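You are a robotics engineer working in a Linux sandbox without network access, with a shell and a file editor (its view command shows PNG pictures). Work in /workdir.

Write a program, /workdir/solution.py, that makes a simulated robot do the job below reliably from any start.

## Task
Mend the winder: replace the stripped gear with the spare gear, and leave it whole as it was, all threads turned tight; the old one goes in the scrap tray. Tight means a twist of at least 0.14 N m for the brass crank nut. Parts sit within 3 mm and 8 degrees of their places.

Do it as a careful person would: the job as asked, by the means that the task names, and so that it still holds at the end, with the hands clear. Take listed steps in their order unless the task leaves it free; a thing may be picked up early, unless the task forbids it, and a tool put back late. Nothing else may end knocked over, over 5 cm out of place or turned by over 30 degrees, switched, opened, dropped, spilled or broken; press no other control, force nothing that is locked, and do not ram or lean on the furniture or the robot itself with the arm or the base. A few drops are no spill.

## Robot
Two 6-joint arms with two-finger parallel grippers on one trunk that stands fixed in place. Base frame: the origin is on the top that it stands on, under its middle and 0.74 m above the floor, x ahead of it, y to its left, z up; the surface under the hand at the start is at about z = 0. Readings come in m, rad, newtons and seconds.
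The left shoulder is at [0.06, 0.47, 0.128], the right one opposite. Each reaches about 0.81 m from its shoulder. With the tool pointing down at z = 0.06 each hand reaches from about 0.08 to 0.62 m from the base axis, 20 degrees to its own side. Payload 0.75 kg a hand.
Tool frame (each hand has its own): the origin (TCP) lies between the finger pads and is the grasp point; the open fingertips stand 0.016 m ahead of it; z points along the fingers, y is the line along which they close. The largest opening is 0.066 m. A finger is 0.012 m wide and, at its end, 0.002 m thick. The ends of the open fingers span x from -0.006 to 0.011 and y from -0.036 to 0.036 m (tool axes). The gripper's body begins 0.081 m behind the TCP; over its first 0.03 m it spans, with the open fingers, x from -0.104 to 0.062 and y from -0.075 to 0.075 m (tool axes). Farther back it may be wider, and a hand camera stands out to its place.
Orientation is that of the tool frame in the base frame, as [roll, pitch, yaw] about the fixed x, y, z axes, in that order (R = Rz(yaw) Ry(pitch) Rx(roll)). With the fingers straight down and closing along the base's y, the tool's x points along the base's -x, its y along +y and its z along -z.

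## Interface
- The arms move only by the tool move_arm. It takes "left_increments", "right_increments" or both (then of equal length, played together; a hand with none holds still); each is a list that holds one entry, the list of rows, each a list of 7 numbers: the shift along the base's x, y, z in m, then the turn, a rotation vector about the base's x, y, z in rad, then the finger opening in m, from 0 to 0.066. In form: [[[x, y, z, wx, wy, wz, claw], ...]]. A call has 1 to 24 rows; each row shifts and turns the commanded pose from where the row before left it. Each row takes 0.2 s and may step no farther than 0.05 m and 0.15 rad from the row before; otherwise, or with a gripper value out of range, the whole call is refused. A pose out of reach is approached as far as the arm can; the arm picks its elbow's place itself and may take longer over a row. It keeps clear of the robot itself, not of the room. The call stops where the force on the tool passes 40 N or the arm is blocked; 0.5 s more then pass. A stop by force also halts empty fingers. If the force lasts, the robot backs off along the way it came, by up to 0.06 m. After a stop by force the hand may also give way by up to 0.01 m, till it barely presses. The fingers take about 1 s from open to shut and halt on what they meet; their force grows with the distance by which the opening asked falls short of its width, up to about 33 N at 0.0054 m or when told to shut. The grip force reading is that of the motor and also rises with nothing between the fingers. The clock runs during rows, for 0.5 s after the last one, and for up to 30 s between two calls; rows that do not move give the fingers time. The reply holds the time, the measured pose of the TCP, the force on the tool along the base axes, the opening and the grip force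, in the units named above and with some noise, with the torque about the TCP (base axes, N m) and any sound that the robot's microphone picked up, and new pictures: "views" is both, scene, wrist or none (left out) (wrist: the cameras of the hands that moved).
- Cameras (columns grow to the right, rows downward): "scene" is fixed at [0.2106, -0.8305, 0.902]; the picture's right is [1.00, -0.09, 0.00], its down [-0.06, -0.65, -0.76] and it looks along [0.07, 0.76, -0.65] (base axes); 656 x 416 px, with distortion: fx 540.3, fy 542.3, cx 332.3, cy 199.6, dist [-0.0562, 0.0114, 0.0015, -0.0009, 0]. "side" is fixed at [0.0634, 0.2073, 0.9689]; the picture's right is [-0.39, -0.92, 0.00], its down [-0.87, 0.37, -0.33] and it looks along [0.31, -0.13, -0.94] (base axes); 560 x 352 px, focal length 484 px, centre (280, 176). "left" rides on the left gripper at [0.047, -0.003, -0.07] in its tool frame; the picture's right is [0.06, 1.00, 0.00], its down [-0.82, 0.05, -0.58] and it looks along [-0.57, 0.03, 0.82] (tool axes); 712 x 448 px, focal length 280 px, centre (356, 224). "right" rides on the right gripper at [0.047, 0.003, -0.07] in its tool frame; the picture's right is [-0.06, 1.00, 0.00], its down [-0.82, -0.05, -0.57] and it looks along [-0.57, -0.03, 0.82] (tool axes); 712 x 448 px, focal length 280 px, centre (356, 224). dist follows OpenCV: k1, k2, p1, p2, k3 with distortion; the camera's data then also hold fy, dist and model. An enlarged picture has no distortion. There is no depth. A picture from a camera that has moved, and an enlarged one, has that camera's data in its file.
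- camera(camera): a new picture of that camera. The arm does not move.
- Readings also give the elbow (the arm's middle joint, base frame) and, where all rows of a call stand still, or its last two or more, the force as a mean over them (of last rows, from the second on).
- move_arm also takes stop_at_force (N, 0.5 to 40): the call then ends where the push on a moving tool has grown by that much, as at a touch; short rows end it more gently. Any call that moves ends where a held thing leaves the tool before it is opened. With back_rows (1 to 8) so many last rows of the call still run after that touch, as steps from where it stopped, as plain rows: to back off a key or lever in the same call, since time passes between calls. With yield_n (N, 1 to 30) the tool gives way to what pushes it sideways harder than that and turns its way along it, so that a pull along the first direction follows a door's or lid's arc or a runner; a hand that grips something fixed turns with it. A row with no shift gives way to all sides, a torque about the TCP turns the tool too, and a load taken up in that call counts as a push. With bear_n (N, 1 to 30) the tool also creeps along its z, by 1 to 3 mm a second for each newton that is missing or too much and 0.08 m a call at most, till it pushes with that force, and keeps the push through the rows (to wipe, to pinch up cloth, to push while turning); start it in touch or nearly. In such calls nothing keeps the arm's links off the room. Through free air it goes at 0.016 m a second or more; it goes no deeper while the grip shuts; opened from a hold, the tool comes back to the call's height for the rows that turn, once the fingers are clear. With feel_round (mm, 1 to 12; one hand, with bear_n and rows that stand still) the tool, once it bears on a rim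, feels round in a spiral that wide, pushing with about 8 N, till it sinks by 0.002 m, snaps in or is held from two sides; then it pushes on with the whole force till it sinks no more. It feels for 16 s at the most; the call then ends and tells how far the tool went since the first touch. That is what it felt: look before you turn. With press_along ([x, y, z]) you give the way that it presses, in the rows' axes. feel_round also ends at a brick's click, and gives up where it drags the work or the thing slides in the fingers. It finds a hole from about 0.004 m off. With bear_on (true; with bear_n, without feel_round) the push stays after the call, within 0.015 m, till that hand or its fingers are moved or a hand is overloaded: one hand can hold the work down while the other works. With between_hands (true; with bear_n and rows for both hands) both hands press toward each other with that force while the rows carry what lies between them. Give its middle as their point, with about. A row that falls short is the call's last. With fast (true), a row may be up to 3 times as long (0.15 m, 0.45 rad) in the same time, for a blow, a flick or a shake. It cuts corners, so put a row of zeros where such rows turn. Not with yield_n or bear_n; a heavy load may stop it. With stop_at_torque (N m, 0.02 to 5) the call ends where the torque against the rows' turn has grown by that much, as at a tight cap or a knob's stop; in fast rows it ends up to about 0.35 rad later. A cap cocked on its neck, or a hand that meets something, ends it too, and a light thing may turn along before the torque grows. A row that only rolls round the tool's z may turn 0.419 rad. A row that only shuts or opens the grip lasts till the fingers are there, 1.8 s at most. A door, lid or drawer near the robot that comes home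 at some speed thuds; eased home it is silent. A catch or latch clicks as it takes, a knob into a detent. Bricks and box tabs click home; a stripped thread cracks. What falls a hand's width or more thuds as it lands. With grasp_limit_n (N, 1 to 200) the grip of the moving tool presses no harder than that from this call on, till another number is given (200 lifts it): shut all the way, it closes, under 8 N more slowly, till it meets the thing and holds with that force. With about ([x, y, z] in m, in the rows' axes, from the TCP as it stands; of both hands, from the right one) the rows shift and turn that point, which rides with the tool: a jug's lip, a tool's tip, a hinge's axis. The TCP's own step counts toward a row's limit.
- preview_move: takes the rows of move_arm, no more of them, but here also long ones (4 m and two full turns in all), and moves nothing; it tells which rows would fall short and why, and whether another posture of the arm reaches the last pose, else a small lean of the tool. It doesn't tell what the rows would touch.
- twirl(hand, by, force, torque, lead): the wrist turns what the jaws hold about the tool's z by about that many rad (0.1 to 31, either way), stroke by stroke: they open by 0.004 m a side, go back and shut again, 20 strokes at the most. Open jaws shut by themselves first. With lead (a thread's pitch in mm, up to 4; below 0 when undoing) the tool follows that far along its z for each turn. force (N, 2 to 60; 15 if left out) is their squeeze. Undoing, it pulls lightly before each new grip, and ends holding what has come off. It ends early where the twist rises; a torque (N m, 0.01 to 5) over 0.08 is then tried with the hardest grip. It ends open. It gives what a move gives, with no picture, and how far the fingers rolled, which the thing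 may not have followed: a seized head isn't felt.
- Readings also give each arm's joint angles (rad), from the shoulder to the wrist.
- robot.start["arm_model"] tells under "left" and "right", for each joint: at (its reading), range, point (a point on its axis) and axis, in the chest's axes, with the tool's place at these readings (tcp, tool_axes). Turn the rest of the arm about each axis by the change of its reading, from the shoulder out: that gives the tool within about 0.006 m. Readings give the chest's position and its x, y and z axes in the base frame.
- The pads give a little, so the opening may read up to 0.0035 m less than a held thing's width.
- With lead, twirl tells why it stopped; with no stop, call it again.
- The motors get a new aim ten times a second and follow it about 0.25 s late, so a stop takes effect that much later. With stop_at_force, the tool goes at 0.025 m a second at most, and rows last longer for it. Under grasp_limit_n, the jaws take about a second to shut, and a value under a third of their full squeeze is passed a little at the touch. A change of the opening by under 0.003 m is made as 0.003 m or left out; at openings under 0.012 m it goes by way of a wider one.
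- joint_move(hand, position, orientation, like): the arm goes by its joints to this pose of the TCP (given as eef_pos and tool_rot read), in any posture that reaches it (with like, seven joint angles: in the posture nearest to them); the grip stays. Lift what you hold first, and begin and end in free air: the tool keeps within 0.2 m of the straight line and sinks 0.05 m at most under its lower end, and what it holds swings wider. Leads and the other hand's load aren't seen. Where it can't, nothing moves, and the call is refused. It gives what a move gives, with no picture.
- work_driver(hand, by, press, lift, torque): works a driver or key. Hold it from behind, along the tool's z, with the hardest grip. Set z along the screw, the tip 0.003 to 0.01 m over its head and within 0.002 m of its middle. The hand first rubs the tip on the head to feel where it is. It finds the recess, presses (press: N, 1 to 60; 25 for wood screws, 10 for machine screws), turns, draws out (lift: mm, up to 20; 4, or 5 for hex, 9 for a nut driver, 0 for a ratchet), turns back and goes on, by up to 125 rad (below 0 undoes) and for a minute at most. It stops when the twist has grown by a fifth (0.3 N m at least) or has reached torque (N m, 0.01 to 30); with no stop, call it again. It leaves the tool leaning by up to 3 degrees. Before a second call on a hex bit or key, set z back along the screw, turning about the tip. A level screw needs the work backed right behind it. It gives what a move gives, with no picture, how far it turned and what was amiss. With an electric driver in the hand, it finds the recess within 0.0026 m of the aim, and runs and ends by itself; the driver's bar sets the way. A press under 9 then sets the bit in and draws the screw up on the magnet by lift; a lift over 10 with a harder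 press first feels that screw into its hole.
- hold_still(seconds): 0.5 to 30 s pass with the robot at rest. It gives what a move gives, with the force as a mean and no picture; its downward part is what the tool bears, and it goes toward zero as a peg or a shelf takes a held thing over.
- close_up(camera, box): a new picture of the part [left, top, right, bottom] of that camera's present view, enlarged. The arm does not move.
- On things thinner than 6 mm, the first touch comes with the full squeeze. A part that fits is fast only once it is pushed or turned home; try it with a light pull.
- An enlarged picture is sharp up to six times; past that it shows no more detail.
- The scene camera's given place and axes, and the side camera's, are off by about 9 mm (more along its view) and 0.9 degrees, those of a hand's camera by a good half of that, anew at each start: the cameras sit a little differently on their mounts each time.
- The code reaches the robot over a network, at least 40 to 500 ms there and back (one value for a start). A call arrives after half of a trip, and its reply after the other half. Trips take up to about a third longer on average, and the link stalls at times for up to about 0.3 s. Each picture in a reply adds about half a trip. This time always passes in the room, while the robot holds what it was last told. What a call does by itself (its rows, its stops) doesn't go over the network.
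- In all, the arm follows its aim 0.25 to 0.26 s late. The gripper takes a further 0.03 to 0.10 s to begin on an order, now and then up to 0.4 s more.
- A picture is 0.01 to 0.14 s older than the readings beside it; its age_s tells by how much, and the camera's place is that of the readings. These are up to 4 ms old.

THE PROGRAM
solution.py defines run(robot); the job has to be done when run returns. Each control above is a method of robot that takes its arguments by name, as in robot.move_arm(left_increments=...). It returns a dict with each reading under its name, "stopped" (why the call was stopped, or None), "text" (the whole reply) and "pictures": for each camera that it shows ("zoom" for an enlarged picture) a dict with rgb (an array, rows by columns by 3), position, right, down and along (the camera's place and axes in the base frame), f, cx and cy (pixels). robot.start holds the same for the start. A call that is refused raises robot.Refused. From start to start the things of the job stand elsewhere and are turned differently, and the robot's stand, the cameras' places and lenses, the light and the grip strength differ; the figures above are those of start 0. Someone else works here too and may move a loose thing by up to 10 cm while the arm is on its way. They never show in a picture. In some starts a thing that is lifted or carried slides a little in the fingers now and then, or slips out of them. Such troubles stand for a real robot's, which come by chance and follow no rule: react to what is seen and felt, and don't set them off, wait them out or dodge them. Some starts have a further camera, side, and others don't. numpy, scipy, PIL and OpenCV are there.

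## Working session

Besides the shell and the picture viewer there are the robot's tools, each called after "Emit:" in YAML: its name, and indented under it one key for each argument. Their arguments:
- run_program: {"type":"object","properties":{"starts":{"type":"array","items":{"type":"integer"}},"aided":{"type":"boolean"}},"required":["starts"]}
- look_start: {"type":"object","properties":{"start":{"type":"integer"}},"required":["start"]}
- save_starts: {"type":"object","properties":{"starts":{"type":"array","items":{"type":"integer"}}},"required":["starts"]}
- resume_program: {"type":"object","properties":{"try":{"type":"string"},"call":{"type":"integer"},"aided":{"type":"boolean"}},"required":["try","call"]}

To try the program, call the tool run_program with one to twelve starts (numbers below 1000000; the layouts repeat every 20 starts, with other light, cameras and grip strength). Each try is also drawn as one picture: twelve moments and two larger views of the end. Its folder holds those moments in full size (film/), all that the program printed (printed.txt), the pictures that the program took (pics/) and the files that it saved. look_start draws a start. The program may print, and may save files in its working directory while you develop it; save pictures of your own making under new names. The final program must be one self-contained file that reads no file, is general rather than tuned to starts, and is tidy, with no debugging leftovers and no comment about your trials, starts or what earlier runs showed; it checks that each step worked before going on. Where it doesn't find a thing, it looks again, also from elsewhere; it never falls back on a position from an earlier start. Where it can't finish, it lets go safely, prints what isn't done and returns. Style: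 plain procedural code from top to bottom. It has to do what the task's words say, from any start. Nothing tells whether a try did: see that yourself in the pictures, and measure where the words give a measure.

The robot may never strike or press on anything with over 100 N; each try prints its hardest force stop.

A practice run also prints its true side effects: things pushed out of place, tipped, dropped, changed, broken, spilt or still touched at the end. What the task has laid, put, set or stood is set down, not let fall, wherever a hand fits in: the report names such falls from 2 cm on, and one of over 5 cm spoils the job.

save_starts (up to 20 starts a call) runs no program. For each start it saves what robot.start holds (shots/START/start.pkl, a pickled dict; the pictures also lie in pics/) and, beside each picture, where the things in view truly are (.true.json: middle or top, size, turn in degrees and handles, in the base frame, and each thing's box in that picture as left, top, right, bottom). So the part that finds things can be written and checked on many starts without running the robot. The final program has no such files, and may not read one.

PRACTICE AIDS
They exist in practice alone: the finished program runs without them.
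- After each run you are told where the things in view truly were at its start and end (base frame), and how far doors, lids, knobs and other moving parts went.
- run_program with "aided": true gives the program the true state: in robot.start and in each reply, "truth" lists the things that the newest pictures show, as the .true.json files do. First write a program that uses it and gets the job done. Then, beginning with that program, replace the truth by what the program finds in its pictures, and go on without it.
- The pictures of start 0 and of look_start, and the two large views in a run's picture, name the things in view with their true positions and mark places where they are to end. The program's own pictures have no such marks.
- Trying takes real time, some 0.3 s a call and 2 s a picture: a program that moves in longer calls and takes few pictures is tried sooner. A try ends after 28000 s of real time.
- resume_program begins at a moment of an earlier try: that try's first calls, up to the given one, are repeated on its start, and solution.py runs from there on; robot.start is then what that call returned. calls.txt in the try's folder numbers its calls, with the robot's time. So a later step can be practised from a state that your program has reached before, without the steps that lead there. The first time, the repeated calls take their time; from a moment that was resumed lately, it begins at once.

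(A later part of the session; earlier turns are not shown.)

```bash
cd /workdir/dev; cat p6_handle.py
```

```text
from p5_room import *
#---8<---

# ---------------------------------------------------------------- finding a part however it lies

FREE = np.array([0.01] * 3 + [0.3] * 3)


def unlike(colours, others):
    """How far colours lie apart, light and shade counting little."""
    r, g, b = np.moveaxis(np.log((colours + 25.0) / (others + 25.0)), -1, 0)
    return np.sqrt((r - g) ** 2 + (b - g) ** 2 + 0.018 * (r + g + b) ** 2)


def evidence(view, item, others, pixels):
    """How much better each solid's colour suits each pixel than its surroundings' does, and how deep one sees there."""
    width = min(int(2.5 * bounds(item)[1] * view.f / view.T[2, 3]), 120)
    seen, around = sample(view.soft, pixels), sample(cv2.medianBlur(view.rgb, 2 * width + 1), pixels)
    shown, depth = cast(view, others, pixels)
    unknown = np.where(depth < 9, 0.8, 0.4) * ~is_mat(seen)
    plain = np.minimum(np.minimum(unlike(seen, around), unlike(seen, palette_of(others)[shown])), unknown)
    own = unlike(seen, palette_of([item])[:-1, None])
    clear = (depth + 0.025) * (inside(view, pixels) & ~behind_fingers(view, pixels))
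    return np.maximum((plain - own) / (plain + own + 0.05), -0.3), clear


def likely_places(views, item, others, points, chances):
    """Those of a grid of points where the views agree best that something has the part's colours."""
    total, count, size = 0, 2, bounds(item)[1]
    for view in views:
        rows, columns = np.mgrid[:view.rgb.shape[0]:2, :view.rgb.shape[1]:2]
        votes, clear = evidence(view, item, others, np.column_stack([columns.ravel(), rows.ravel()]))
        votes, pixels = np.maximum(votes[0], 0.4 * votes.max(0)), project(view, points)
        i = np.ravel_multi_index(np.rint(pixels.T[::-1] / 2).astype(int), rows.shape, 'clip').T
        shown = inside(view, pixels) & (apply(inv(view.T), points)[..., 2] < clear[i])
        total, count = total + shown * votes[i], count + shown
    score, places = chances * gaussian_filter(np.maximum(total / count, 0), min(size / 0.015, 3), mode='constant'), []
    for _ in range(3):
        places.append(points.reshape(-1, 3)[np.argmax(score)])
        note('  place', (places[-1] * 1e3).round(), score.max().round(3))  #DEV
        score[np.linalg.norm(points[..., :2] - places[-1][:2], axis=-1) < 1.5 * size] = 0
    return places


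def aloft(points, floor):
    """How far the lowest of the points lies over a map of heights."""
    return np.min(points[:, 2] - floor[cells_of(points)])


def likely_poses(views, item, others, place, floor):
    """Poses near the place in which the part covers the most pixels of its colours, the best first."""
    def tried(T):
        item.T, score = T @ upright(*-middle), 0
        for view, pixels, votes, clear in patches:
            shown, depth = cast(view, [item], pixels)
            score += votes[shown % len(votes), np.arange(len(shown))] @ (depth < np.minimum(clear, 9))
        return Record(T=T, score=score + 1e4 * min(aloft(apply(item.T, points), floor), 0))

    (middle, size), points, patches, chance = bounds(item), part_points(item), [], np.random.default_rng(0)
    for view in views:
        half = view.f * (size + 0.015) / norm(place - view.T[:3, 3])
        pixels = project(view, place) + half * (np.mgrid[:30, :30].reshape(2, -1).T / 14.5 - 1)
        patches.append((view, pixels, *evidence(view, item, others, pixels)))
    trials = [tried(pose(rot, place + chance.normal(size=3) * size / 6)) for rot in Rotation.random(800, 0).as_matrix()]
    for count, stride in ((50, 1.0), (20, 0.8), (12, 0.5), (8, 0.25)):
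        trials = sorted(trials, key=lambda trial: -trial.score)[:count]
        for i in list(range(count)) * 40:
            step = chance.normal(size=6) * stride * np.repeat([size / 6, 0.3], 3) * (chance.random(6) < 0.6)
            trials[i] = max(trials[i], tried(moved(trials[i].T, step)), key=lambda trial: trial.score)
    note('  poses', [(round(t.score), mm(t.T)) for t in sorted(trials, key=lambda trial: -trial.score)[:3]])  #DEV
    return [trial.T @ upright(*-middle) for trial in trials]


def best_fit(views, item, others, poses, slack, within, floor):
    """Fit the part from each of these poses and keep the best fit, favouring those that rest on the floor."""
    fits = []
    for item.T in poses:
        share = fit_shape(views, [item], others, slack, within)
        height = aloft(apply(item.T, part_points(item)), floor)
        fits.append((share - np.interp(height, [-0.004, -0.0015, 0.0015, 0.004], [0.5, 0, 0, 0.15]), share, item.T))
    note('  fits', [(round(r, 2), round(s, 2), mm(T)) for r, s, T in sorted(fits, key=lambda fit: -fit[0])[:3]])  #DEV
    _, share, item.T = max(fits, key=lambda fit: fit[0])
    return share


# ---------------------------------------------------------------- finding things

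HOVER = 0.045
PADS_MIDDLE = 0.003
SEEN = 0.45
SURE = 0.62
ASKEW = 0.12
TOPPLED = 0.5
HOPELESS = 200
NEAR = np.array([0.001, 0.001, 1e-5, 1e-5, 1e-5, 0.005])
LOOSE = np.array([0.01, 0.01, 0.004, 0.03, 0.03, 0.3])
FIXED = np.full(6, 1e-6)
SLIDING = np.array([0.004, 0.0005, 0.004, 0.02, 0.12, 0.03])


def on_winder(shop):
    return [item for item in shop.items if item.place == 'winder']


def in_the_way(shop, arm, but):
    """The things that may hide these from the hand's camera."""
    return standing(shop, but) + [item for item in [arm.held] if item is not None and all(item is not b for b in but)]


def look_closely(arm, item):
    view, (middle, size) = look(arm), bounds(item)
    return [view] if size > 0.067 else [view, enlarge(arm, view, apply(item.T, middle), size + 0.008)]


def side_of(arm):
    return np.sign(arm.points[1][1])


def nearest_arm(arms, point):
    return min(arms, key=lambda arm: span(arm, fingers_down(point, 0.0)))


def withdraw(shop, arm):
    """Take the hand up and out to its own side."""
    rest = fingers_down([0.25, 0.45 * side_of(arm), 0.25], 0.0)
    if norm(gap(rest, grip_pose(arm))[:3]) > 0.03:
        travel(shop, arm, rest)


def survey(shop, turned=0.0):
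    """Views of the whole bench from above, each empty hand taking its own side."""
    views = []
    for arm in [arm for arm in shop.arms if arm.held is None]:
        withdraw(shop, other_arm(shop, arm))
        side, arm.claw = side_of(arm), WIDE
        for x, y, heading in ((0.3, 0.42, 0.0), (0.42, 0.2, 0.0), (0.3, 0.1, -0.8), (0.18, 0.14, -0.8)):
            travel(shop, arm, fingers_down([x, y * side, 0.25], (heading + turned) * side))
            views.append(look(arm))
    return views


def look_around(shop, point, size=None):
    """Views of the point from three sides, by the nearest empty hand; with a size, an enlarged one follows each."""
    arm = nearest_arm([arm for arm in shop.arms if arm.held is None], point)
    withdraw(shop, other_arm(shop, arm))
    arm.claw, views = WIDE, []
    for heading in bearing(arm, upright(*point)) + np.array([-1.2, 0, 1.2]):
        outward = (apply(upright(*point, heading), [-0.07, 0, 0]) - arm.points[1]) * [1, 1, 0]
        place = arm.points[1] + np.clip(norm(outward), 0.24, 0.5) * unit(outward)
        travel(shop, arm, fingers_down([*place[:2], 0.2], heading))
        views.append(look(arm))
        views += [enlarge(arm, views[-1], point, size)] if size else []
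    return views


def levels_of(item):
    """The heights at which a thing can stand: on the mat, in a tray, on the winder or on its seat."""
    return {0.0, 0.005, 0.016, 0.026, 0.036, item.seat[2, 3]} if hasattr(item, 'seat') else {0.0}


def fit_resting(views, group, others, within=0.006):
    """Fit the group to the views; it is taken to stand upright on a known level unless that is plainly wrong."""
    lead = group[0]
    share = fit_shape(views, group, others, LOOSE, within)
    level = min(levels_of(lead), key=lambda z: abs(z - lead.T[2, 3]))
    note('  free', lead.name, round(share, 2), mm(lead.T))  #DEV
    if abs(level - lead.T[2, 3]) < 0.003 and tilt_of(lead.T) < 0.07:
        shift_group(group, upright(*lead.T[:2, 3], level, yaw_of(lead.T)))
        share = fit_shape(views, group, others, RESTING, 0.002)
    return share


def fit_any_way(views, item, others, poses, floor):
    """Fit the part from these poses, and the best one again flipped and turned about its stem."""
    pivot, knob, within = part_points(item).mean(0), item.stems[0].point, max(0.005, bounds(item)[1] / 7)
    flips = [pose(rot, pivot - rot @ pivot) for rot in turn(np.pi * np.eye(4, 3))]
    spins = [upright(*knob, yaw) @ upright(*-knob) for yaw in ROUND[1:]]
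    best_fit(views, item, others, [T @ flip for T in poses for flip in flips[::3]], FREE, within, floor)
    return best_fit(views, item, others, [item.T @ change for change in flips + spins], FREE, 0.005, floor)


def find_part(shop, item, views, near, radius):
    """Look closely at the likeliest places for a part, which may lie in any pose; tells whether it was found."""
    others, (middle, size), was = standing(shop, [item]), bounds(item), item.T
    item.T = upright(0, 0, TRAY_FLOOR / 2, yaw_of(was))
    share = find_shape(views, [item], others, near, radius)
    note('  upright', round(share, 2), mm(item.T))  #DEV
    guesses = [item.T, was]
    points = BENCH[:, :, None] + np.outer(np.arange(0.004, 0.11, CELL), UP)
    chances = 1 / (1 + (shop.obstacles / 0.03) ** 2) / (1 + np.sum((BENCH - near)[..., :2] ** 2, -1) / radius ** 2)
    places = likely_places(views, item, others + [shop.scrap], points, chances[..., None])
    floor = np.maximum(shop.ground, cv2.erode(heights_of(others), np.ones((7, 7))))
    for place in [apply(guesses[0], middle)] * (share > SEEN) + places:
        close, level = look_around(shop, place, size + 0.02), floor[cells_of(place)]
        poses = guesses + likely_poses(close[::2], item, others + [shop.scrap], place, floor)
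        if level > TRAY_FLOOR:
            poses += [upright(*place[:2], level, yaw) @ upright(-item.stems[0].point[0]) for yaw in ROUND[::2]]
        if fit_any_way(close, item, others, poses, floor) > SURE:
            if item is shop.cone and tilt_of(item.T) < ASKEW:
                item.T = item.T @ upright(yaw=yaw_of(was) - yaw_of(item.T))
            fit_resting(close, [item], others, 0.002)
            item.place = 'winder' if norm(gap(item.T, seat_of(shop, item))[:3]) < 0.008 else 'bench'
            return True
    return False


def look_for(shop, lead):
    """Find a thing that is not where it was: near that place first, then all over the bench."""
    group, was = on_winder(shop) if lead is shop.base else [lead], lead.T.copy()
    near = apply(was, bounds(lead)[0])
    views = look_around(shop, near)
    for attempt, radius in enumerate((0.14, 0.3, 0.5)):
        views += survey(shop, 0.5 * attempt - 0.5) if attempt else []
        note('look_for', lead.name, attempt, mm(was))  #DEV
        if hasattr(lead, 'seat'):
            found = find_part(shop, lead, views, near, radius)
        else:
            found = find_shape(views, group, standing(shop, group), near, radius) > SEEN
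        if found:
            return
        shift_group(group, was)
    raise Failed(f'the {lead.name} cannot be found')


def sight(shop, arm, group, views, slack=None, within=0.006):
    """Measure where the group stands; where it is not seen there, it has to be looked for."""
    lead, was, others = group[0], group[0].T.copy(), in_the_way(shop, arm, group)
    if slack is None:
        share = fit_resting(views, group, others, within)
    else:
        share = fit_shape(views, group, others, slack, within)
    note('sight', lead.name, round(share, 2), views[0].exact, mm(lead.T), 'd', mm(gap(lead.T, was)))  #DEV
    if share < SEEN:
        shift_group(group, was)
        shop.lost = lead
        raise Mishap(f'the {lead.name} is not where it was')


def sight_winder(shop, arm, view, slack):
    """Measure where the winder stands, and then its cover and its base each by itself, as the cover has play."""
    sight(shop, arm, on_winder(shop), [view], slack)
    for item in (shop.cover, shop.base) if shop.cover.place == 'winder' else ():
        fit_shape([view], [item], in_the_way(shop, arm, [item]), NEAR, 0.003)
    note('    apart', mm(shop.base.T), mm(inv(shop.base.T) @ shop.cover.T), mm(inv(shop.base.T) @ shop.large.T))  #DEV


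def sight_part(shop, arm, item):
    views = look_closely(arm, item)
    if item.place == 'winder':
        sight_winder(shop, arm, views[0], RESTING)
    on_thread = item is shop.nut and item.place == 'winder'
    sight(shop, arm, [item], views, LOOSE * [1, 1, 1, 0.01, 0.01, 0.01] if on_thread else None)


# ---------------------------------------------------------------- taking and putting

def seat_of(shop, item):
    """The part's pose on the winder; the cone and the crank take the turn of their square shanks."""
    carrier = {'cone': shop.pinion, 'crank': shop.large}.get(item.name, shop.base)
    return upright(*(shop.base.T @ item.seat)[:3, 3], yaw_of(carrier.T))


def grasp_of(item, heading, ahead=0.0015):
    """The grip pose in the part's frame, the part lying this far from the last joint's axis toward the pads' middle."""
    return fingers_down(item.grasp + apply(upright(yaw=heading), [ahead, 0, 0]), heading)


def stem_grasps(item, stem):
    """Grasps across a stem, with their costs and widths; the hand should point from the part's top and bite deep."""
    leans = np.outer(np.arange(stem.leans[0], stem.leans[1] + 0.01, 0.07), [1, -1]).ravel()
    bites = np.array([-0.002, 0.001, 0.004])
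    hands = np.array([fingers_down(np.zeros(3), 0.0, lean) @ upright(-PADS_MIDDLE, 0, bite)
                      for lean in leans for bite in bites])
    grasps = np.vstack([upright(*stem.point, heading) @ hands for heading in stem.headings])
    costs = np.tile(np.subtract.outer(6 * np.abs(leans), 400 * bites).ravel(), len(stem.headings))
    _, aslant, rising, _ = (item.T @ grasps)[:, 2].T
    usable = (rising < -0.66) & (np.abs(aslant) < 0.7)
    return grasps[usable], (5 + costs + 30 * np.abs(aslant))[usable], np.full(usable.sum(), stem.width)


def best_grasp(shop, arm, item):
    """The grasp that suits the part where it lies and, if it fits in one turn only, on its seat.

    A part that has toppled or is hemmed in is taken by a stem, and a grasp that has failed is shunned."""
    grasps = np.array([grasp_of(item, heading) for heading in item.headings])
    room, widths = room_around(shop, [item]), np.full(len(grasps), item.width)
    costs = awkwardness(arm, room, seat_of(shop, item) @ grasps, item.opening) * (item.symmetry > np.pi)
    costs += HOPELESS * (tilt_of(item.T) > TOPPLED) - costs.min()
    if item.place == 'bench':
        choices = [(grasps, costs, widths)] + [stem_grasps(item, stem) for stem in item.stems]
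        grasps, costs, widths = map(np.concatenate, zip(*choices))
        costs += 10 * collisions(room_around(shop, [item], lowest=0.03), item.T @ grasps, item.opening)
        for failed in item.failed:
            apart = (item.T @ grasps - failed)[:, :3] / [0.6, 0.6, 0.6, 0.01]
            costs += 6 * np.exp(-np.sum(apart ** 2, (1, 2)))
    costs += awkwardness(arm, room, item.T @ grasps, item.opening)
    best = np.argmin(costs)
    return Record(T=grasps[best], cost=costs[best], width=widths[best])


def taker_of(shop, arm, item):
    """The hand to pick the part up: this one, unless the other one gets at it much better."""
    point = apply(item.T, item.grasp)
    able = [hand for hand in shop.arms if reaches(hand, point)] or [nearest_arm(shop.arms, point)]
    return min(able, key=lambda hand: best_grasp(shop, hand, item).cost + 8 * (hand is not arm))


def approach(shop, arm, item, grasp):
    """Bring the open fingers round the part, measuring on the way where it is."""
    def short_by(distance):
        return item.T @ grasp @ upright(z=-distance)

    withdraw(shop, other_arm(shop, arm))
    arm.claw = item.opening
    for _ in range(3):
        travel(shop, arm, short_by(HOVER))
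        sight_part(shop, arm, item)
        if norm(gap(short_by(HOVER), grip_pose(arm))[:2]) < 0.012:
            break
    move(arm, short_by(HOVER - 0.012), 0.01, dwell=0, relax=False, learn=False)
    move(arm, short_by(0.001), 0.008)
    settle(arm, short_by(0))


def cover_is_lifted(shop, arm):
    """Whether the cover has come up with a part that should have slid off its shank."""
    cover, was = shop.cover, shop.cover.T
    share = fit_shape([look(arm)], [cover], in_the_way(shop, arm, [cover]), LOOSE, 0.008)
    change, cover.T = gap(cover.T, was), was
    note('cover lifted?', round(share, 2), mm(change))  #DEV
    return share < 0.35 or change[2] > 0.004 or norm(change[3:5]) > 0.06


def pick_up(shop, arm, item, width):
    """Take the part that lies between the open fingers, and lift it straight off what it sits on."""
    set_fingers(arm, 0.0)
    note('width', item.name, round(arm.opening * 1e3, 1))  #DEV
    if abs(arm.opening - width) > min(0.003, 0.7 * width):
        raise Mishap(f'the fingers have missed the {item.name}')
    views, stood = look_closely(arm, item), item.T
    share = fit_resting(views, [item], standing(shop, [item]), 0.004)
    note('in fingers', item.name, round(share, 2), mm(gap(item.T, stood)))  #DEV
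    if share > SEEN:
        stood = item.T
    mounted, start = item.place == 'winder', grip_pose(arm)
    arm.held, arm.hold, arm.width, item.place = item, inv(views[0].T @ arm.grip) @ stood, arm.opening, 'hand'
    note('hold', item.name, mm(arm.hold))  #DEV
    move(arm, raised(start, 0.02 + mounted * item.entries[0]), 0.005)
    note('lifted', item.name, mm(gap(grip_pose(arm), start)), round(arm.opening * 1e3, 1))  #DEV
    if mounted and shop.cover.place == 'winder' and cover_is_lifted(shop, arm):
        move(arm, start, 0.004, learn=False)
        dip(arm)
        let_go(arm, 'winder', stood)
        raise Mishap(f'the {item.name} has stuck')


def check_hold(shop, arm):
    """Look at the part in the hand, and follow it if it has slid or swung between the pads."""
    item = arm.held
    views = look_closely(arm, item)
    grip, was = views[0].T @ arm.grip, item.T.copy()
    spread = np.kron(np.eye(2), grip[:3, :3]) * SLIDING
    spread[:3, 3:] = np.cross(spread[3:, 3:].T, was[:3, 3] - grip[:3, 3]).T
    unmoved = fit_shape(views, [item], standing(shop), FIXED)
    swings = (0, -0.25, 0.25, -0.5, 0.5, -0.8, 0.8)
    slides = [(0, 0)] if unmoved > SURE else itertools.product((0, 0.004, 0.008), swings)
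    poses = [grip @ pose(turn([0, swung, 0]), UP * slid) @ arm.hold for slid, swung in slides]
    share = best_fit(views, item, standing(shop), poses, spread @ spread.T, 0.006, shop.ground)
    note('check_hold', item.name, round(unmoved, 2), round(share, 2), views[0].exact, mm(gap(inv(grip) @ item.T, arm.hold)))  #DEV
    if share > max(SEEN, unmoved + 0.1):
        arm.hold = inv(grip) @ item.T
    item.T = grip @ arm.hold
    if norm(gap(item.T, was)[3:]) > ASKEW:
        raise Mishap(f'the {item.name} has swung in the fingers')
    return views


def height_over(arm, goal):
    return (grip_pose(arm) @ arm.hold)[2, 3] - goal[2, 3]


def press_down(arm, angle=0.022):
    for _ in range(5):
        if not dip(arm, angle):
            return


def let_go(arm, place, spot):
    item, arm.held = arm.held, None
    item.T, item.place = spot, place
    set_fingers(arm, item.opening)
    move(arm, grip_pose(arm) @ upright(z=-HOVER), 0.008)


def set_down(shop, arm, spot):
    """Lower the held part to the spot till it stands, and let go."""
    item = arm.held
    travel(shop, arm, raised(spot, 0.02) @ inv(arm.hold))
    check_hold(shop, arm)
    move(arm, over(arm, spot @ inv(arm.hold), 0.004), 0.005)
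    note('set_down', item.name, mm(spot), round(height_over(arm, spot) * 1e3, 1))  #DEV
    press_down(arm)
    note(' stands', round(height_over(arm, spot) * 1e3, 1))  #DEV
    stands = grip_pose(arm) @ arm.hold
    let_go(arm, 'bench', stands if tilt_of(spot) > ASKEW else upright(*stands[:2, 3], spot[2, 3], yaw_of(stands)))


def best_lie(arm):
    """The held part's pose on the mat: as nearly upright as the hand can lean for it, or else squarely on its side."""
    lies = np.array([fingers_down(np.zeros(3), 0.0, lean) @ arm.hold for lean in np.arange(-1.0, 1.001, 0.005)])
    lies[:, 2, 3] -= apply_each(lies, part_points(arm.held))[..., 2].min(1)
    lacking = np.maximum(0.001 - headroom(lies @ inv(arm.hold), hand_points(arm.held.opening)), 0)
    tilts = np.arccos(np.clip(lies[:, 2, 2], -1, 1))
    lie = lies[np.argmin(np.where(tilts < 0.9, tilts, 1 + np.abs(tilts - np.pi / 2)) + 500 * lacking)]
    return lie if tilt_of(lie) > ASKEW else np.eye(4)


def park(shop, arm, item):
    spot = free_spot(shop, arm, item, arm.hold, lie=best_lie(arm))
    set_down(shop, arm, spot)
    shop.reserved.pop(item.name, None)
    shop.lost = item if tilt_of(spot) > ASKEW else None


def pass_on(shop, arm, item):
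    set_down(shop, arm, free_spot(shop, arm, item, arm.hold, other_arm(shop, arm)))


def easiest_turn(shop, arm, spot):
    """Of the turns in which the held part fits the spot, the one that suits the arm best."""
    spots = [spot @ upright(yaw=yaw) for yaw in np.arange(0, 6.2, arm.held.symmetry)]
    return spots[easiest(arm, room_around(shop), [T @ inv(arm.hold) for T in spots], arm.held.opening)]


def put_in_scrap(shop, arm, item):
    withdraw(shop, other_arm(shop, arm))
    spot = easiest_turn(shop, arm, raised(shop.scrap.T, 0.004))
    travel(shop, arm, raised(spot, 0.07) @ inv(arm.hold))
    sight(shop, arm, [shop.scrap], [look(arm)], RESTING, 0.012)
    set_down(shop, arm, pose(spot[:3, :3], shop.scrap.T[:3, 3] + 0.004 * UP))
    sight_part(shop, arm, item)
    if norm(gap(item.T, shop.scrap.T)[:2]) > 0.025:
        raise Mishap('the stripped gear is not in the scrap tray')


def lower_onto(arm, seat, wiggle):
    """Lower the held part over each pin or shank in turn and press it down; tells whether nothing was in its way."""
    for height in arm.held.entries:
        start = over(arm, raised(seat, height) @ inv(arm.hold), 0.003)
        move(arm, raised(start, 0.001), 0.006)
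        settle(arm, start, 0.0005, 0.008)
        note(' entry', mm(inv(seat) @ grip_pose(arm) @ arm.hold))  #DEV
        going = True
        while height_over(arm, seat) > max(height - 0.004, 0.0018):
            if not going:
                note(' blocked', mm(inv(seat) @ grip_pose(arm) @ arm.hold))  #DEV
                return False
            going = dip(arm) or dip(arm, wiggle=wiggle)
        note(' in', mm(inv(seat) @ grip_pose(arm) @ arm.hold))  #DEV
    if height_over(arm, seat) > 0.004:
        move(arm, over(arm, seat @ inv(arm.hold), 0.002), 0.003, learn=False)
        note(' down', mm(inv(seat) @ grip_pose(arm) @ arm.hold))  #DEV
    press_down(arm, 0.028)
    note(' pressed', mm(inv(seat) @ grip_pose(arm) @ arm.hold))  #DEV
    return True


def fit_on(shop, arm, item):
    """Put the held part on its seat, trying a little to each side where it does not go on."""
    withdraw(shop, other_arm(shop, arm))
    turned = inv(seat_of(shop, item)) @ easiest_turn(shop, arm, seat_of(shop, item))
    above = upright(z=item.entries[0] + 0.02)
    lookout = upright(0.11, 0, 0.09) if item is shop.cover else above
    for x, y, yaw in ((0, 0, 0), (0, 0, 0), (1, 0, 1), (-1, 0, -1), (0, 1, 2), (0, -1, -2), (0, 0, 3)):
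        travel(shop, arm, seat_of(shop, item) @ turned @ lookout @ inv(arm.hold))
        sight_winder(shop, arm, check_hold(shop, arm)[0], NEAR)
        seat = seat_of(shop, item) @ turned @ upright(0.001 * x, 0.001 * y, 0, 0.25 * yaw * (item is shop.cone))
        if lookout is not above:
            travel(shop, arm, seat @ above @ inv(arm.hold))
            check_hold(shop, arm)
        if lower_onto(arm, seat, 0.015 if item is shop.cover else 0.12):
            check_hold(shop, arm)
            note('seated?', item.name, mm(inv(seat) @ item.T))  #DEV
            if item.T[2, 3] - seat[2, 3] < 0.003:
                break
        move(arm, seat @ above @ inv(arm.hold), 0.004)
    else:
        park(shop, arm, item)
        raise Mishap(f'the {item.name} does not go on')
    let_go(arm, 'winder', upright(*item.T[:2, 3], seat[2, 3], yaw_of(item.T)))
    sight_part(shop, arm, item)
    miss = gap(item.T, seat_of(shop, item))
    note('after', item.name, mm(miss))  #DEV
    if norm(miss[:3]) > 0.0028 or tilt_of(item.T) > 0.07:
        raise Mishap(f'the {item.name} is not on its seat')


def back_off(shop, arm):
    """Open a hand that holds nothing, and take it up out of the way."""
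    item = arm.held
    if has_dropped(arm):
        item.T, item.place, arm.held, shop.lost = grip_pose(arm) @ arm.hold, None, None, item
    if grip_pose(arm)[2, 3] < 0.16:
        if arm.held is None and arm.claw == 0:
            set_fingers(arm, arm.opening + 0.012)
        move(arm, raised(grip_pose(arm), HOVER), 0.008)


def recover(shop):
    for arm in shop.arms:
        back_off(shop, arm)
    if shop.lost is not None:
        look_for(shop, shop.lost)
        shop.lost = None


def persist(shop, step, *args):
    """Do a step, and after a mishap do it anew."""
    for attempt in range(12):
        try:
            if attempt:
                recover(shop)
            return step(shop, *args)
        except Mishap as mishap:
            print(f'{mishap}; trying again')
            note('MISHAP', mishap)  #DEV
    raise Failed('it has gone wrong too often')


def carry(shop, arm, item, put):
    """Fetch the part and put it away with this hand; the other hand passes it over where it lies out of reach."""
    if arm.held is None:
        helper = other_arm(shop, arm)
        if helper.held is item or taker_of(shop, arm, item) is helper:
            persist(shop, carry, helper, item, pass_on)
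        grasp = best_grasp(shop, arm, item)
        note('grasp', arm.name, item.name, round(grasp.cost, 1), mm(grasp.T), mm(item.T @ grasp.T))  #DEV
        if grasp.cost > HOPELESS:
            raise Failed(f'the {item.name} cannot be taken as it lies')
        item.failed.append(item.T @ grasp.T)
        approach(shop, arm, item, grasp.T)
        pick_up(shop, arm, item, grasp.width)
        item.failed.clear()
    if tilt_of(arm.hold) < np.pi - ASKEW or norm(apply(arm.hold, item.grasp)) > 0.02:
        park(shop, arm, item)
        raise Mishap(f'the {item.name} lay askew in the fingers')
    put(shop, arm, item)
```

```bash
cd /workdir/dev; cat p7_job.py p5_room.py p4_parts.py
```

```text
from p6_handle import *
#---8<---

# ---------------------------------------------------------------- the nut
# The crank's knob leaves the fingers a quarter of a turn, so the nut is turned in strokes. Where it turns hard,
# the strokes are short and the nut lies in the middle of the pads, so that it cannot roll out of them.

SWEEP = 0.81
SHORT = 0.45
THREAD = 0.0078
STROKE = 0.00125 * SWEEP / np.pi
TIGHT = 0.18


def nut_heading(shop, arm, way):
    """The hand's heading, in the nut's frame, at which a stroke begins; way is 1 to undo and -1 to tighten."""
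    nut = shop.nut
    nut.T = upright(*nut.T[:3, 3], yaw_of(shop.crank.T))
    poses = [nut.T @ grasp_of(nut, heading) for heading in (0.0, np.pi)]
    return np.pi * easiest(arm, room_around(shop, [nut]), poses, nut.opening, SWEEP) - way * SWEEP


def nut_height(shop):
    """How far the nut stands over the crank."""
    return shop.nut.T[2, 3] - shop.nut.seat[2, 3] + THREAD


def stroke(arm, nut, angle, **options):
    """Shut, turn, open and turn back; tells whether the twist ended the turn."""
    start = arm.command
    send(arm, [start], [0.0])
    if abs(arm.opening - nut.width) > 0.003:
        raise Mishap('the fingers have missed the nut')
    reply = send(arm, [start @ upright(yaw=-angle)], **options)
    note('  stroke', round(angle, 2), reply[arm.name + '_moment'][2], round(arm.opening * 1e3, 1), round(arm.q[5], 3), bool(reply['stopped']))  #DEV
    send(arm, [start @ upright(yaw=yaw_of(inv(start) @ arm.command)), start], [nut.opening] * 2)
    return bool(reply['stopped'])


def undo_nut(shop, arm):
    nut, heading = shop.nut, nut_heading(shop, arm, 1)
    approach(shop, arm, nut, grasp_of(nut, heading, PADS_MIDDLE))
    sight_part(shop, arm, nut)
    first = nut_height(shop)
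    for _ in range(14):
        if nut_height(shop) < first + 0.0007:
            settle(arm, nut.T @ grasp_of(nut, heading, PADS_MIDDLE))
            for _ in range(2):
                stroke(arm, nut, SHORT)
            sight_part(shop, arm, nut)
            settle(arm, nut.T @ grasp_of(nut, heading))
        needed = max(2, int((THREAD - nut_height(shop)) / STROKE) + 3)
        for _ in range(min(needed, 5)):
            stroke(arm, nut, 2 * SWEEP)
        sight_part(shop, arm, nut)
        note('nut height', round(nut_height(shop) * 1e3, 2))  #DEV
        settle(arm, nut.T @ grasp_of(nut, heading))
        if needed <= 5 and nut_height(shop) > THREAD - 0.0015:
            return
    raise Failed('the nut does not come undone')


def tighten_nut(shop, arm):
    nut, heading = shop.nut, nut_heading(shop, arm, -1)
    approach(shop, arm, nut, grasp_of(nut, heading))
    for _ in range(14):
        seated = any(stroke(arm, nut, -2 * SWEEP, stop_at_torque=0.1) for _ in range(5))
        sight_part(shop, arm, nut)
        note('nut height', round(nut_height(shop) * 1e3, 2))  #DEV
        if seated and nut_height(shop) < 0.0015:
            settle(arm, nut.T @ grasp_of(nut, heading, PADS_MIDDLE))
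            if sum(stroke(arm, nut, -SHORT, stop_at_torque=TIGHT) for _ in range(3)) >= 2:
                return
        settle(arm, nut.T @ grasp_of(nut, heading))
    raise Failed('the nut does not come tight')


# ---------------------------------------------------------------- the job

def make_shop(robot):
    shop, mat = make_things(), Record(phase=None)
    shop.arms = [make_arm(robot, name, mat) for name in ('left', 'right')]
    shop.items = [shop.base, shop.large, shop.pinion, shop.old, shop.spare, shop.cover, shop.cone, shop.crank, shop.nut]
    for item in shop.items[1:]:
        item.T = item.seat.copy()
    shop.nut.T, shop.spare.T = raised(shop.nut.seat, -THREAD), upright(z=TRAY_FLOOR)
    shop.reserved, shop.lost = {}, None
    shop.obstacles, shop.ground = np.zeros((2,) + BENCH.shape[:2])
    shop.views = calibrate_hands(shop.arms)
    return shop


def take_stock(shop):
    """Find the winder, the spare gear and the trays, and map the room on the bench."""
    for arm in sorted(shop.arms, key=lambda arm: -side_of(arm) * grip_pose(arm)[1, 3]):
        withdraw(shop, arm)
    winder = [item for item in shop.items if item is not shop.spare]
    for turned in (0.0, 0.5, -0.5):
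        shop.views += survey(shop, turned)
        if min([find_fingers(arm, [view for view in shop.views if view.grip is arm.grip]) for arm in shop.arms]) < 0.6:
            raise Mishap('the fingers cannot be made out in the pictures')
        for group in (winder, [shop.scrap], [shop.spare], [shop.tray]):
            if group[0].place is None:
                share = find_shape(shop.views, group, standing(shop), (0.3, 0.0), 0.5)
                note('found', group[0].name, round(share, 2), mm(group[0].T))  #DEV
                for item in group if share > SEEN else []:
                    item.place = 'winder' if group is winder else 'bench'
        missing = [item.name for item in (shop.base, shop.scrap, shop.spare) if item.place is None]
        if not missing:
            return map_bench(shop, shop.views)
    raise Failed(f'the {missing[0]} cannot be found')


def plan_room(shop, arm):
    """Keep room free for passing the gears between the hands, and for the large parts."""
    if not all(reaches(arm, item.T[:3, 3]) for item in (shop.spare, shop.scrap)):
        reserve(shop, arm, shop.spare, other_arm(shop, arm))
    reserve(shop, arm, shop.cover)
    reserve(shop, arm, shop.cone)


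def measure_shank(shop, arm, gear):
    """Look from beside the gear's square shank how it is turned."""
    top = apply(gear.T, [0, 0, 0.05])
    heading = bearing(arm, gear.T)
    travel(shop, arm, fingers_down(top + apply(upright(yaw=heading), [0.01, 0, 0.035]), heading))
    view = look(arm)
    sight_winder(shop, arm, view, RESTING)
    views, was, fits = [view, enlarge(arm, view, top, 0.025)], gear.T.copy(), []
    for yaw in (0, -0.5, 0.5):
        gear.T = was @ upright(yaw=yaw)
        share = fit_shape(views, [gear], standing(shop, [gear]), np.array([0.001] * 2 + [1e-5] * 3 + [0.3]), 0.003)
        fits.append((share, yaw_of(gear.T) - yaw_of(was)))
    note('shank', gear.name, [(round(s, 2), round(np.degrees(y), 1)) for s, y in fits])  #DEV
    share, yaw = max(fits)
    gear.T = was @ upright(yaw=wrap(yaw, np.pi / 2)) if share > SURE else was


def remove_nut(shop, arm):
    if shop.nut.place == 'winder':
        undo_nut(shop, arm)
        pick_up(shop, arm, shop.nut, shop.nut.width)
    carry(shop, arm, shop.nut, park)


def scrap_gear(shop, arm):
    carry(shop, arm if reaches(arm, shop.scrap.T[:3, 3]) else other_arm(shop, arm), shop.old, put_in_scrap)


def mount(shop, arm, item):
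    if arm.held is None and item.place == 'bench' and (item is shop.cone or item is shop.crank):
        measure_shank(shop, arm, shop.pinion if item is shop.cone else shop.large)
    carry(shop, arm, item, fit_on)


def steps_of(shop):
    arm, covering = nearest_arm(shop.arms, shop.base.T[:3, 3]), (shop.crank, shop.cone, shop.cover)
    return ([('take the nut off', remove_nut, arm)]
            + [(f'take the {item.name} off', carry, arm, item, park) for item in covering]
            + [('put the stripped gear in the scrap tray', scrap_gear, arm)]
            + [(f'fit the {item.name}', mount, arm, item) for item in (shop.spare, *covering[::-1], shop.nut)]
            + [('tighten the nut', tighten_nut, arm)])


def clear_hand(shop, arm):
    back_off(shop, arm)
    if arm.held is not None:
        park(shop, arm, arm.held)
    withdraw(shop, arm)


def run(robot):
    shop, steps = make_shop(robot), [('mend the winder',)]
    try:
        persist(shop, take_stock)
        steps = steps_of(shop)
        plan_room(shop, nearest_arm(shop.arms, shop.base.T[:3, 3]))
        while steps:
            checkpoint(shop, steps[0][0])  #DEV
            persist(shop, *steps[0][1:])
            steps.pop(0)
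        print('The winder is mended, and the stripped gear is in the scrap tray.')
    except (Failed, robot.Refused) as trouble:
        print(f'Stopping, because {trouble}. Not done: {", ".join(step[0] for step in steps)}.')
        note('FAILED', trouble, traceback.format_exc()[-900:])  #DEV
    shop.lost = None
    for arm in shop.arms:
        try:
            persist(shop, clear_hand, arm)
        except (Failed, robot.Refused) as trouble:
            print(f'The {arm.name} hand is not clear, because {trouble}.')
from p4_parts import *
#---8<---

# ---------------------------------------------------------------- room on the bench
# The bench is a map of cells. What is not bare mat, the blue tray's floor or a known thing counts as an
# obstacle: a low one where it is small, and one that rises steeply where it is large. The map ends in walls.

CELL = 0.005
BENCH = np.stack(np.broadcast_arrays(np.arange(-0.1, 0.75, CELL)[:, None], np.arange(-0.8, 0.8, CELL), 0.0), -1)
TRAY_FLOOR = 0.005
LEVEL = 0.01
TALL = 0.27


def cells_of(points):
    """The row and the column of the cell under each point."""
    cells = np.rint((points[..., :2] - BENCH[0, 0, :2]) / CELL).astype(int)
    return tuple(np.moveaxis(np.clip(cells, 0, np.array(BENCH.shape[:2]) - 1), -1, 0))


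def shadow(points):
    """The cells under the hull of these points."""
    hull = cv2.convexHull(np.column_stack(cells_of(points)[::-1]).astype(np.int32))
    return cv2.fillConvexPoly(np.zeros(BENCH.shape[:2], np.uint8), hull, 1) > 0


def distance_from(mask):
    return cv2.distanceTransform((~mask).astype(np.uint8), cv2.DIST_L2, 5) * CELL


def heights_of(things):
    heights = np.zeros(BENCH.shape[:2])
    for item in things:
        for solid in item.solids:
            points = apply(item.T, rims(solid))
            heights = np.maximum(heights, shadow(points) * points[:, 2].max())
    return heights


def map_bench(shop, views):
    clear = np.zeros(BENCH.shape[:2], bool)
    for view in views:
        pixels = project(view, BENCH)
        clear |= inside(view, pixels) & ~behind_fingers(view, pixels) & is_mat(sample(view.soft, pixels))
    clear = distance_from(distance_from(~clear) > CELL) < 1.5 * CELL
    clear |= distance_from(heights_of(standing(shop)) > 0) < 2.5 * CELL
    clear = distance_from(distance_from(clear) > CELL) > CELL
    tray = heights_of([shop.tray]) > 0 if shop.tray.place else np.zeros_like(clear)
    large = distance_from(distance_from(clear | tray) > 0.075) < 0.075
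    shop.obstacles = np.where(clear, 0, np.minimum(0.028 + 2 * distance_from(~large), TALL))
    shop.obstacles[tray] = np.where(distance_from(~tray) > 0.02, 0, 0.013)[tray]
    shop.obstacles[-1], shop.obstacles[:, [0, -1]] = TALL, TALL
    shop.ground = tray * TRAY_FLOOR


def standing(shop, but=()):
    """The winder and those parts that are known to stand somewhere."""
    return [item for item in shop.items if item.place in ('winder', 'bench') and all(item is not b for b in but)]


def room_around(shop, but=(), also=(), lowest=0.0):
    """For each level and cell, how far off the nearest obstacle is; unknown things count from the lowest height on."""
    things = standing(shop, but) + list(also) + [shop.scrap] * (shop.scrap.place is not None)
    heights, room = np.maximum(shop.obstacles * (shop.obstacles > lowest), heights_of(things)), []
    for z in np.arange(0, 0.4, LEVEL):
        beside = np.minimum(distance_from(heights > z + 0.002), 1.0)
        room.append(np.minimum(beside, room[-1] + LEVEL) if room else beside)
    return np.array(room, np.float32)


def clearance(room, poses, points):
    """How far each point lies from an obstacle, in each pose."""
    world = apply_each(poses, points)
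    return room[(np.clip(world[..., 2] / LEVEL + 0.25, 0, len(room) - 1).astype(int), *cells_of(world))]


def hand_points(opening):
    """Points on the fingers, the camera and the gripper's body, in the grip frame."""
    points = [[x, side * y, -h] for h in (0, 0.02, 0.04, 0.06, 0.08) for x in (-0.002 - 0.36 * h, 0.008 + 0.2 * h)
              for y in {opening / 2, opening / 2 + 0.45 * h} for side in (-1, 1)]
    points += [[x, y, -0.078] for x in (0.035, 0.06) for y in (-0.02, 0, 0.02)]
    points += [[x, y, -0.097] for x in np.linspace(-0.104, 0.062, 8) for y in np.linspace(-0.075, 0.075, 7)]
    points += [[x, y, z] for x in (-0.104, 0.062) for y in (-0.075, 0, 0.075) for z in (-0.14, -0.18)]
    return np.array(points)


def collisions(room, poses, opening):
    """For each grip pose, whether the fingertips would touch something, plus whether the rest of the hand would."""
    points = hand_points(opening)
    touching, tips = clearance(room, poses, points) < 0.003, points[:, 2] > -0.03
    return np.sum([touching[:, tips].any(1), touching[:, ~tips].any(1)], 0)


def headroom(poses, points):
    """How far the points stay over the mat in each grip pose, those far up the hand keeping a margin."""
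    return (apply_each(poses, points)[..., 2] + 0.1 * np.minimum(points[:, 2], 0)).min(1)


def wrist_bend(arm, poses):
    """The angle between the forearm and the fingers in each grip pose."""
    out = unit(poses[:, :3, 3] - WRIST * poses[:, :3, 2] - arm.points[1])
    stretch = np.minimum(span(arm, poses) / (2 * LINK), 1)[:, None]
    forearm = stretch * out - np.sqrt(1 - stretch ** 2) * unit(UP - out[:, 2:] * out)
    return np.arccos(np.clip(np.sum(forearm * poses[:, :3, 2], 1), -1, 1))


def awkwardness(arm, room, poses, opening, sweep=0.0):
    """How badly each grip pose suits the arm, for nearness to obstacles and to the ends of its reach.

    The wrist of a leaning hand keeps off tall surroundings, which may be walls."""
    crowding = np.exp(-clearance(room, poses, hand_points(opening)) / 0.012)
    off_walls = room[int(TALL / LEVEL) - 1][cells_of(poses[:, :3, 3] - WRIST * poses[:, :3, 2])]
    radius = np.linalg.norm(poses[:, :2, 3] - arm.points[1][:2], axis=1)
    turned, stretch = np.abs(twist(arm, poses)) + sweep, span(arm, poses)
    excess = [20 * (turned - 2.7), 50 * (stretch - 0.565), 400 * (stretch - LONGEST), 30 * (0.22 - radius),
              20 * (np.abs(wrist_bend(arm, poses) - 1.35) - 0.65), 600 * (1 + poses[:, 2, 2]) * (0.16 - off_walls),
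              3000 * (0.001 - headroom(poses, hand_points(opening)))]
    return 3 * crowding.max(1) + 0.3 * crowding.sum(1) + 0.05 * turned + np.maximum(excess, 0).sum(0)


def easiest(arm, room, poses, opening, sweep=0.0):
    return int(np.argmin(awkwardness(arm, room, np.array(poses), opening, sweep)))


def reaches(arm, point):
    return span(arm, fingers_down(point, 0.0)) < LONGEST - 0.008


def free_spot(shop, arm, item, hold, taker=None, lie=np.eye(4)):
    """A pose in which to set the part down: on the blue tray or out of the way, or within the taker's reach.

    A part that is to lie on its side will next be taken from the opposite side."""
    room = room_around(shop, [item], [spot for name, spot in shop.reserved.items() if name != item.name and not taker])
    points = BENCH[::3, ::3].reshape(-1, 3)
    points = points + UP * shop.ground[cells_of(points)][:, None]
    points = points[(np.linalg.norm(points - arm.points[1], axis=1) < 0.6) & (room[0][cells_of(points)] > 0.02)]
    poses = np.tile([upright(yaw=yaw) for yaw in ROUND], (len(points), 1, 1))
    poses[:, :3, 3] = np.repeat(points, len(ROUND), axis=0)
    grips = poses @ lie @ inv(hold)
    margin = clearance(room, poses, apply(lie, part_points(item)) * [1, 1, 0]).min(1)
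    if not np.any(margin > 0.012):
        raise Failed(f'there is no room to set the {item.name} down')
    cost = awkwardness(arm, room, grips, item.opening) + 50 * (margin <= 0.012)
    cost += 2 * np.exp(-margin / (0.015 + 0.03 * tilt_of(lie)))
    if tilt_of(lie) > 1:
        opposite = pose(turn(np.pi * UP) @ (lie @ inv(hold))[:3, :3], apply(lie, item.stems[0].point))
        cost += awkwardness(arm, room, poses @ opposite, item.opening)
    if taker:
        cost += 60 * np.maximum(span(taker, grips) - 0.555, 0) + 2 * span(taker, grips) + span(arm, grips)
    else:
        cost += 8 * np.maximum(span(arm, grips) - 0.46, 0) - (poses[:, 2, 3] > 0)
        cost += 2 * np.linalg.norm(poses[:, :2, 3] - shop.base.T[:2, 3], axis=1)
    return poses[np.argmin(cost)] @ lie


def reserve(shop, arm, item, taker=None):
    spot = thing(item.name, item.solids)
    spot.T = free_spot(shop, arm, item, inv(fingers_down(item.grasp, item.headings[0])), taker)
    shop.reserved[item.name] = spot


def other_arm(shop, arm):
    return shop.arms[shop.arms[0] is arm]


def travel(shop, arm, goal, **options):
    """Up, across and down to the goal, no higher than it takes to clear what is on the bench."""
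    here, room, points = grip_pose(arm), room_around(shop), hand_points(arm.claw if arm.held is None else arm.opening)
    if arm.held is not None:
        points = np.vstack([points, apply(arm.hold, part_points(arm.held))])
    line = line_of_poses(arm, here, goal, 0.01)
    for height in np.arange(max(here[2, 3], goal[2, 3]), 0.4, 0.01):
        line[:, 2, 3] = height
        if clearance(room, line, points).min() > 0.017 and headroom(line, points).min() > 0.008:
            break
    if height > here[2, 3] + 0.004:
        move(arm, raised(here, height - here[2, 3]), 0.02, dwell=0, relax=False, learn=False)
    if height > goal[2, 3] + 0.004:
        move(arm, line[-1], 0.035)
    return move(arm, goal, 0.035 if height <= goal[2, 3] + 0.004 else 0.02, **options)
from p3_model import *
#---8<---

# ---------------------------------------------------------------- the winder's parts and the trays
# Each part's frame lies in the middle of its underside; the winder's x runs from the cone toward the crank.
# seat: the part's place on the winder (x, z). grasp: the point taken, in its frame. headings: the hand's turns
# that suit it. symmetry: the turn after which it fits again. opening, width: of the fingers, open and on it.
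# entries: heights over its seat where it meets a pin or a shank. stems: the pieces by which it can be taken
# however it lies, each with its middle (x, z), its width, and the hand's leans from the part's top that reach it.

ROUND = np.arange(12) * np.pi / 6
LENGTHWISE = [np.pi / 2, -np.pi / 2]


def thing(name, solids, **facts):
    return Record(name=name, solids=solids, T=np.eye(4), place=None, **facts)


def part(name, solids, seat, grasp, headings, symmetry, opening, width, entries, *stems):
    return thing(name, solids, seat=upright(seat[0] / 1000, 0, seat[1] / 1000), grasp=np.array(grasp) / 1000,
                 headings=headings, symmetry=symmetry, opening=opening / 1000, width=width / 1000,
                 entries=np.array(entries) / 1000, stems=stems, failed=[])


def stem(x, z, width, leans=(0.0, 2.8), headings=np.arange(48) * np.pi / 24):
    return Record(point=np.array([x, 0, z]) / 1000, width=width / 1000, leans=leans, headings=headings)


def middle_gear(name, colour):
    solids = [drum(colour, 0, 0, 21, 21, 0, 10, rough=1.5), drum(colour, 0, 0, 8.6, 8.6, 10, 16, edges=None),
              drum('shade', 0, 0, 4.33, 4.33, 16, 16.05), drum('shade', 0, 0, 4.33, 4.33, -0.05, 0)]
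    return part(name, solids, (-7.5, 16), (0, 0, 2.2), ROUND, np.pi / 6, 55, 40.7, [16], stem(0, 5, 40.7))


def shafted_gear(name, x, radius, top):
    solids = [drum('black', 0, 0, radius, radius, 0, 10, rough=1.5), drum('black', 0, 0, 10, 10, 10, 35.5),
              block('black', -6.7, 6.7, -6.7, 6.7, 35.5, top)]
    return thing(name, solids, seat=upright(x / 1000, 0, 0.016))


def make_things():
    base = [block('wood', -102.1, 102.1, -55.1, 55.1, 4, 13.4),
            block('wood', -101.55, 101.55, -54.55, 54.55, 13.4, 14.6),
            block('wood', -99, 99, -52, 52, 14.6, 16, edges=None),
            drum('steel', 50, 0, 4, 4, 16, 78, edges='any'), drum('steel', 50, 0, 4, 3, 78, 80, edges='any'),
            drum('steel', -7.5, 0, 3.8, 2, 16, 31.8, edges=None), drum('steel', -92, 45, 2, 2, 16, 90, edges=None),
            drum('steel', -95, 42, 9, 9, 90, 107, edges=None)]
    cover = [block('red', -65.8, 94.2, -43, 43, 17.3, 20.3), block('red', -5.3, 6.7, -21.5, 21.5, 20.3, 34)]
    cover += [block('red', -65.8, 94.2, y, y + 3, 0, 17.3) for y in (-43, 40)]
    cover += [block('red', x, x + 3, -40, 40, 0, 17.3) for x in (-65.8, 91.2)]
    cover += [drum('black', x, 0, 10.7, 10.7, z, z + 0.05) for x in (50, -43.6) for z in (20.3, 17.25)]
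    cone = [drum('white', 0, 0, 38, 38, 0.3, 2.5), drum('white', 0, 0, 19.5, 19.5, 2.5, 11),
            drum('white', 0, 0, 19.5, 13.8, 11, 89.2), drum('shade', 0, 0, 9.9, 9.9, 89.2, 89.25)]
    crank = [drum('red', 0, 0, 13.8, 13.8, 0.2, 15.8), block('red', 10, 41, -7.9, 7.9, 0.2, 9.2),
             drum('black', 35, 0, 8.8, 8.8, 14.5, 36.2), drum('black', 35, 0, 5, 5, 9.2, 14.5, edges=None),
             block('black', -7.25, 7.25, -7.25, 7.25, 15.8, 15.85, edges='any')]
    nut = [drum('brass', 0, 0, 14.7, 14.7, 3.9, 14.5, None), drum('brass', 0, 0, 14.7, 14.7, 14.5, 14.6, 'any', 0.4),
           drum('hole', 0, 0, 4.2, 4.2, 14.6, 14.65, 'any'), drum('brass', 0, 0, 14.7, 14.7, 3.895, 3.9, 'any', 0.4),
           drum('brass', 0, 0, 8.5, 8.5, 0, 3.85, None), drum('hole', 0, 0, 4.6, 4.6, -0.05, 0, 'any', 0.4)]
    end_walls = [stem(x, 7, 2.1, (2.1, 2.8), LENGTHWISE) for x in (-64.3, 92.7)]
    return Record(
        base=thing('winder', base),
        large=shafted_gear('large gear', 50, 35.5, 52), pinion=shafted_gear('pinion', -43.6, 15, 50),
        old=middle_gear('stripped gear', 'amber'), spare=middle_gear('spare gear', 'white'),
        cover=part('cover', cover, (0, 16.1), (0.7, 0, 23), LENGTHWISE, 2 * np.pi, 28, 11.1, [35, 18],
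                   stem(0.7, 29, 11.1, (0.0, 1.0), LENGTHWISE), *end_walls),
        cone=part('cone', cone, (-43.6, 52.2), (0, 0, 63), ROUND, 2 * np.pi, 50, 29.7, [14], stem(0, 62, 30.5)),
        crank=part('crank', crank, (50, 52.3), (0, 0, 3.2), [0.0, np.pi], 2 * np.pi, 40, 25.8, [16],
                   stem(35, 27, 16.5)),
        nut=part('nut', nut, (50, 76.6), (0, 0, 4), ROUND, np.pi / 6, 38, 28.3, [3.4], stem(0, 9.2, 28.3)),
        scrap=thing('scrap tray', [block('black', -64.7, 64.7, -49.3, 49.3, 21.2, 25.2, rough=0.6),
                                   block('black', -62.6, 62.6, -47.1, 47.1, 0, 21.2, rough=0.6)]),
        tray=thing('blue tray', [block('blue', -130, 130, -150, 150, 9.6, 12.2)]))
```

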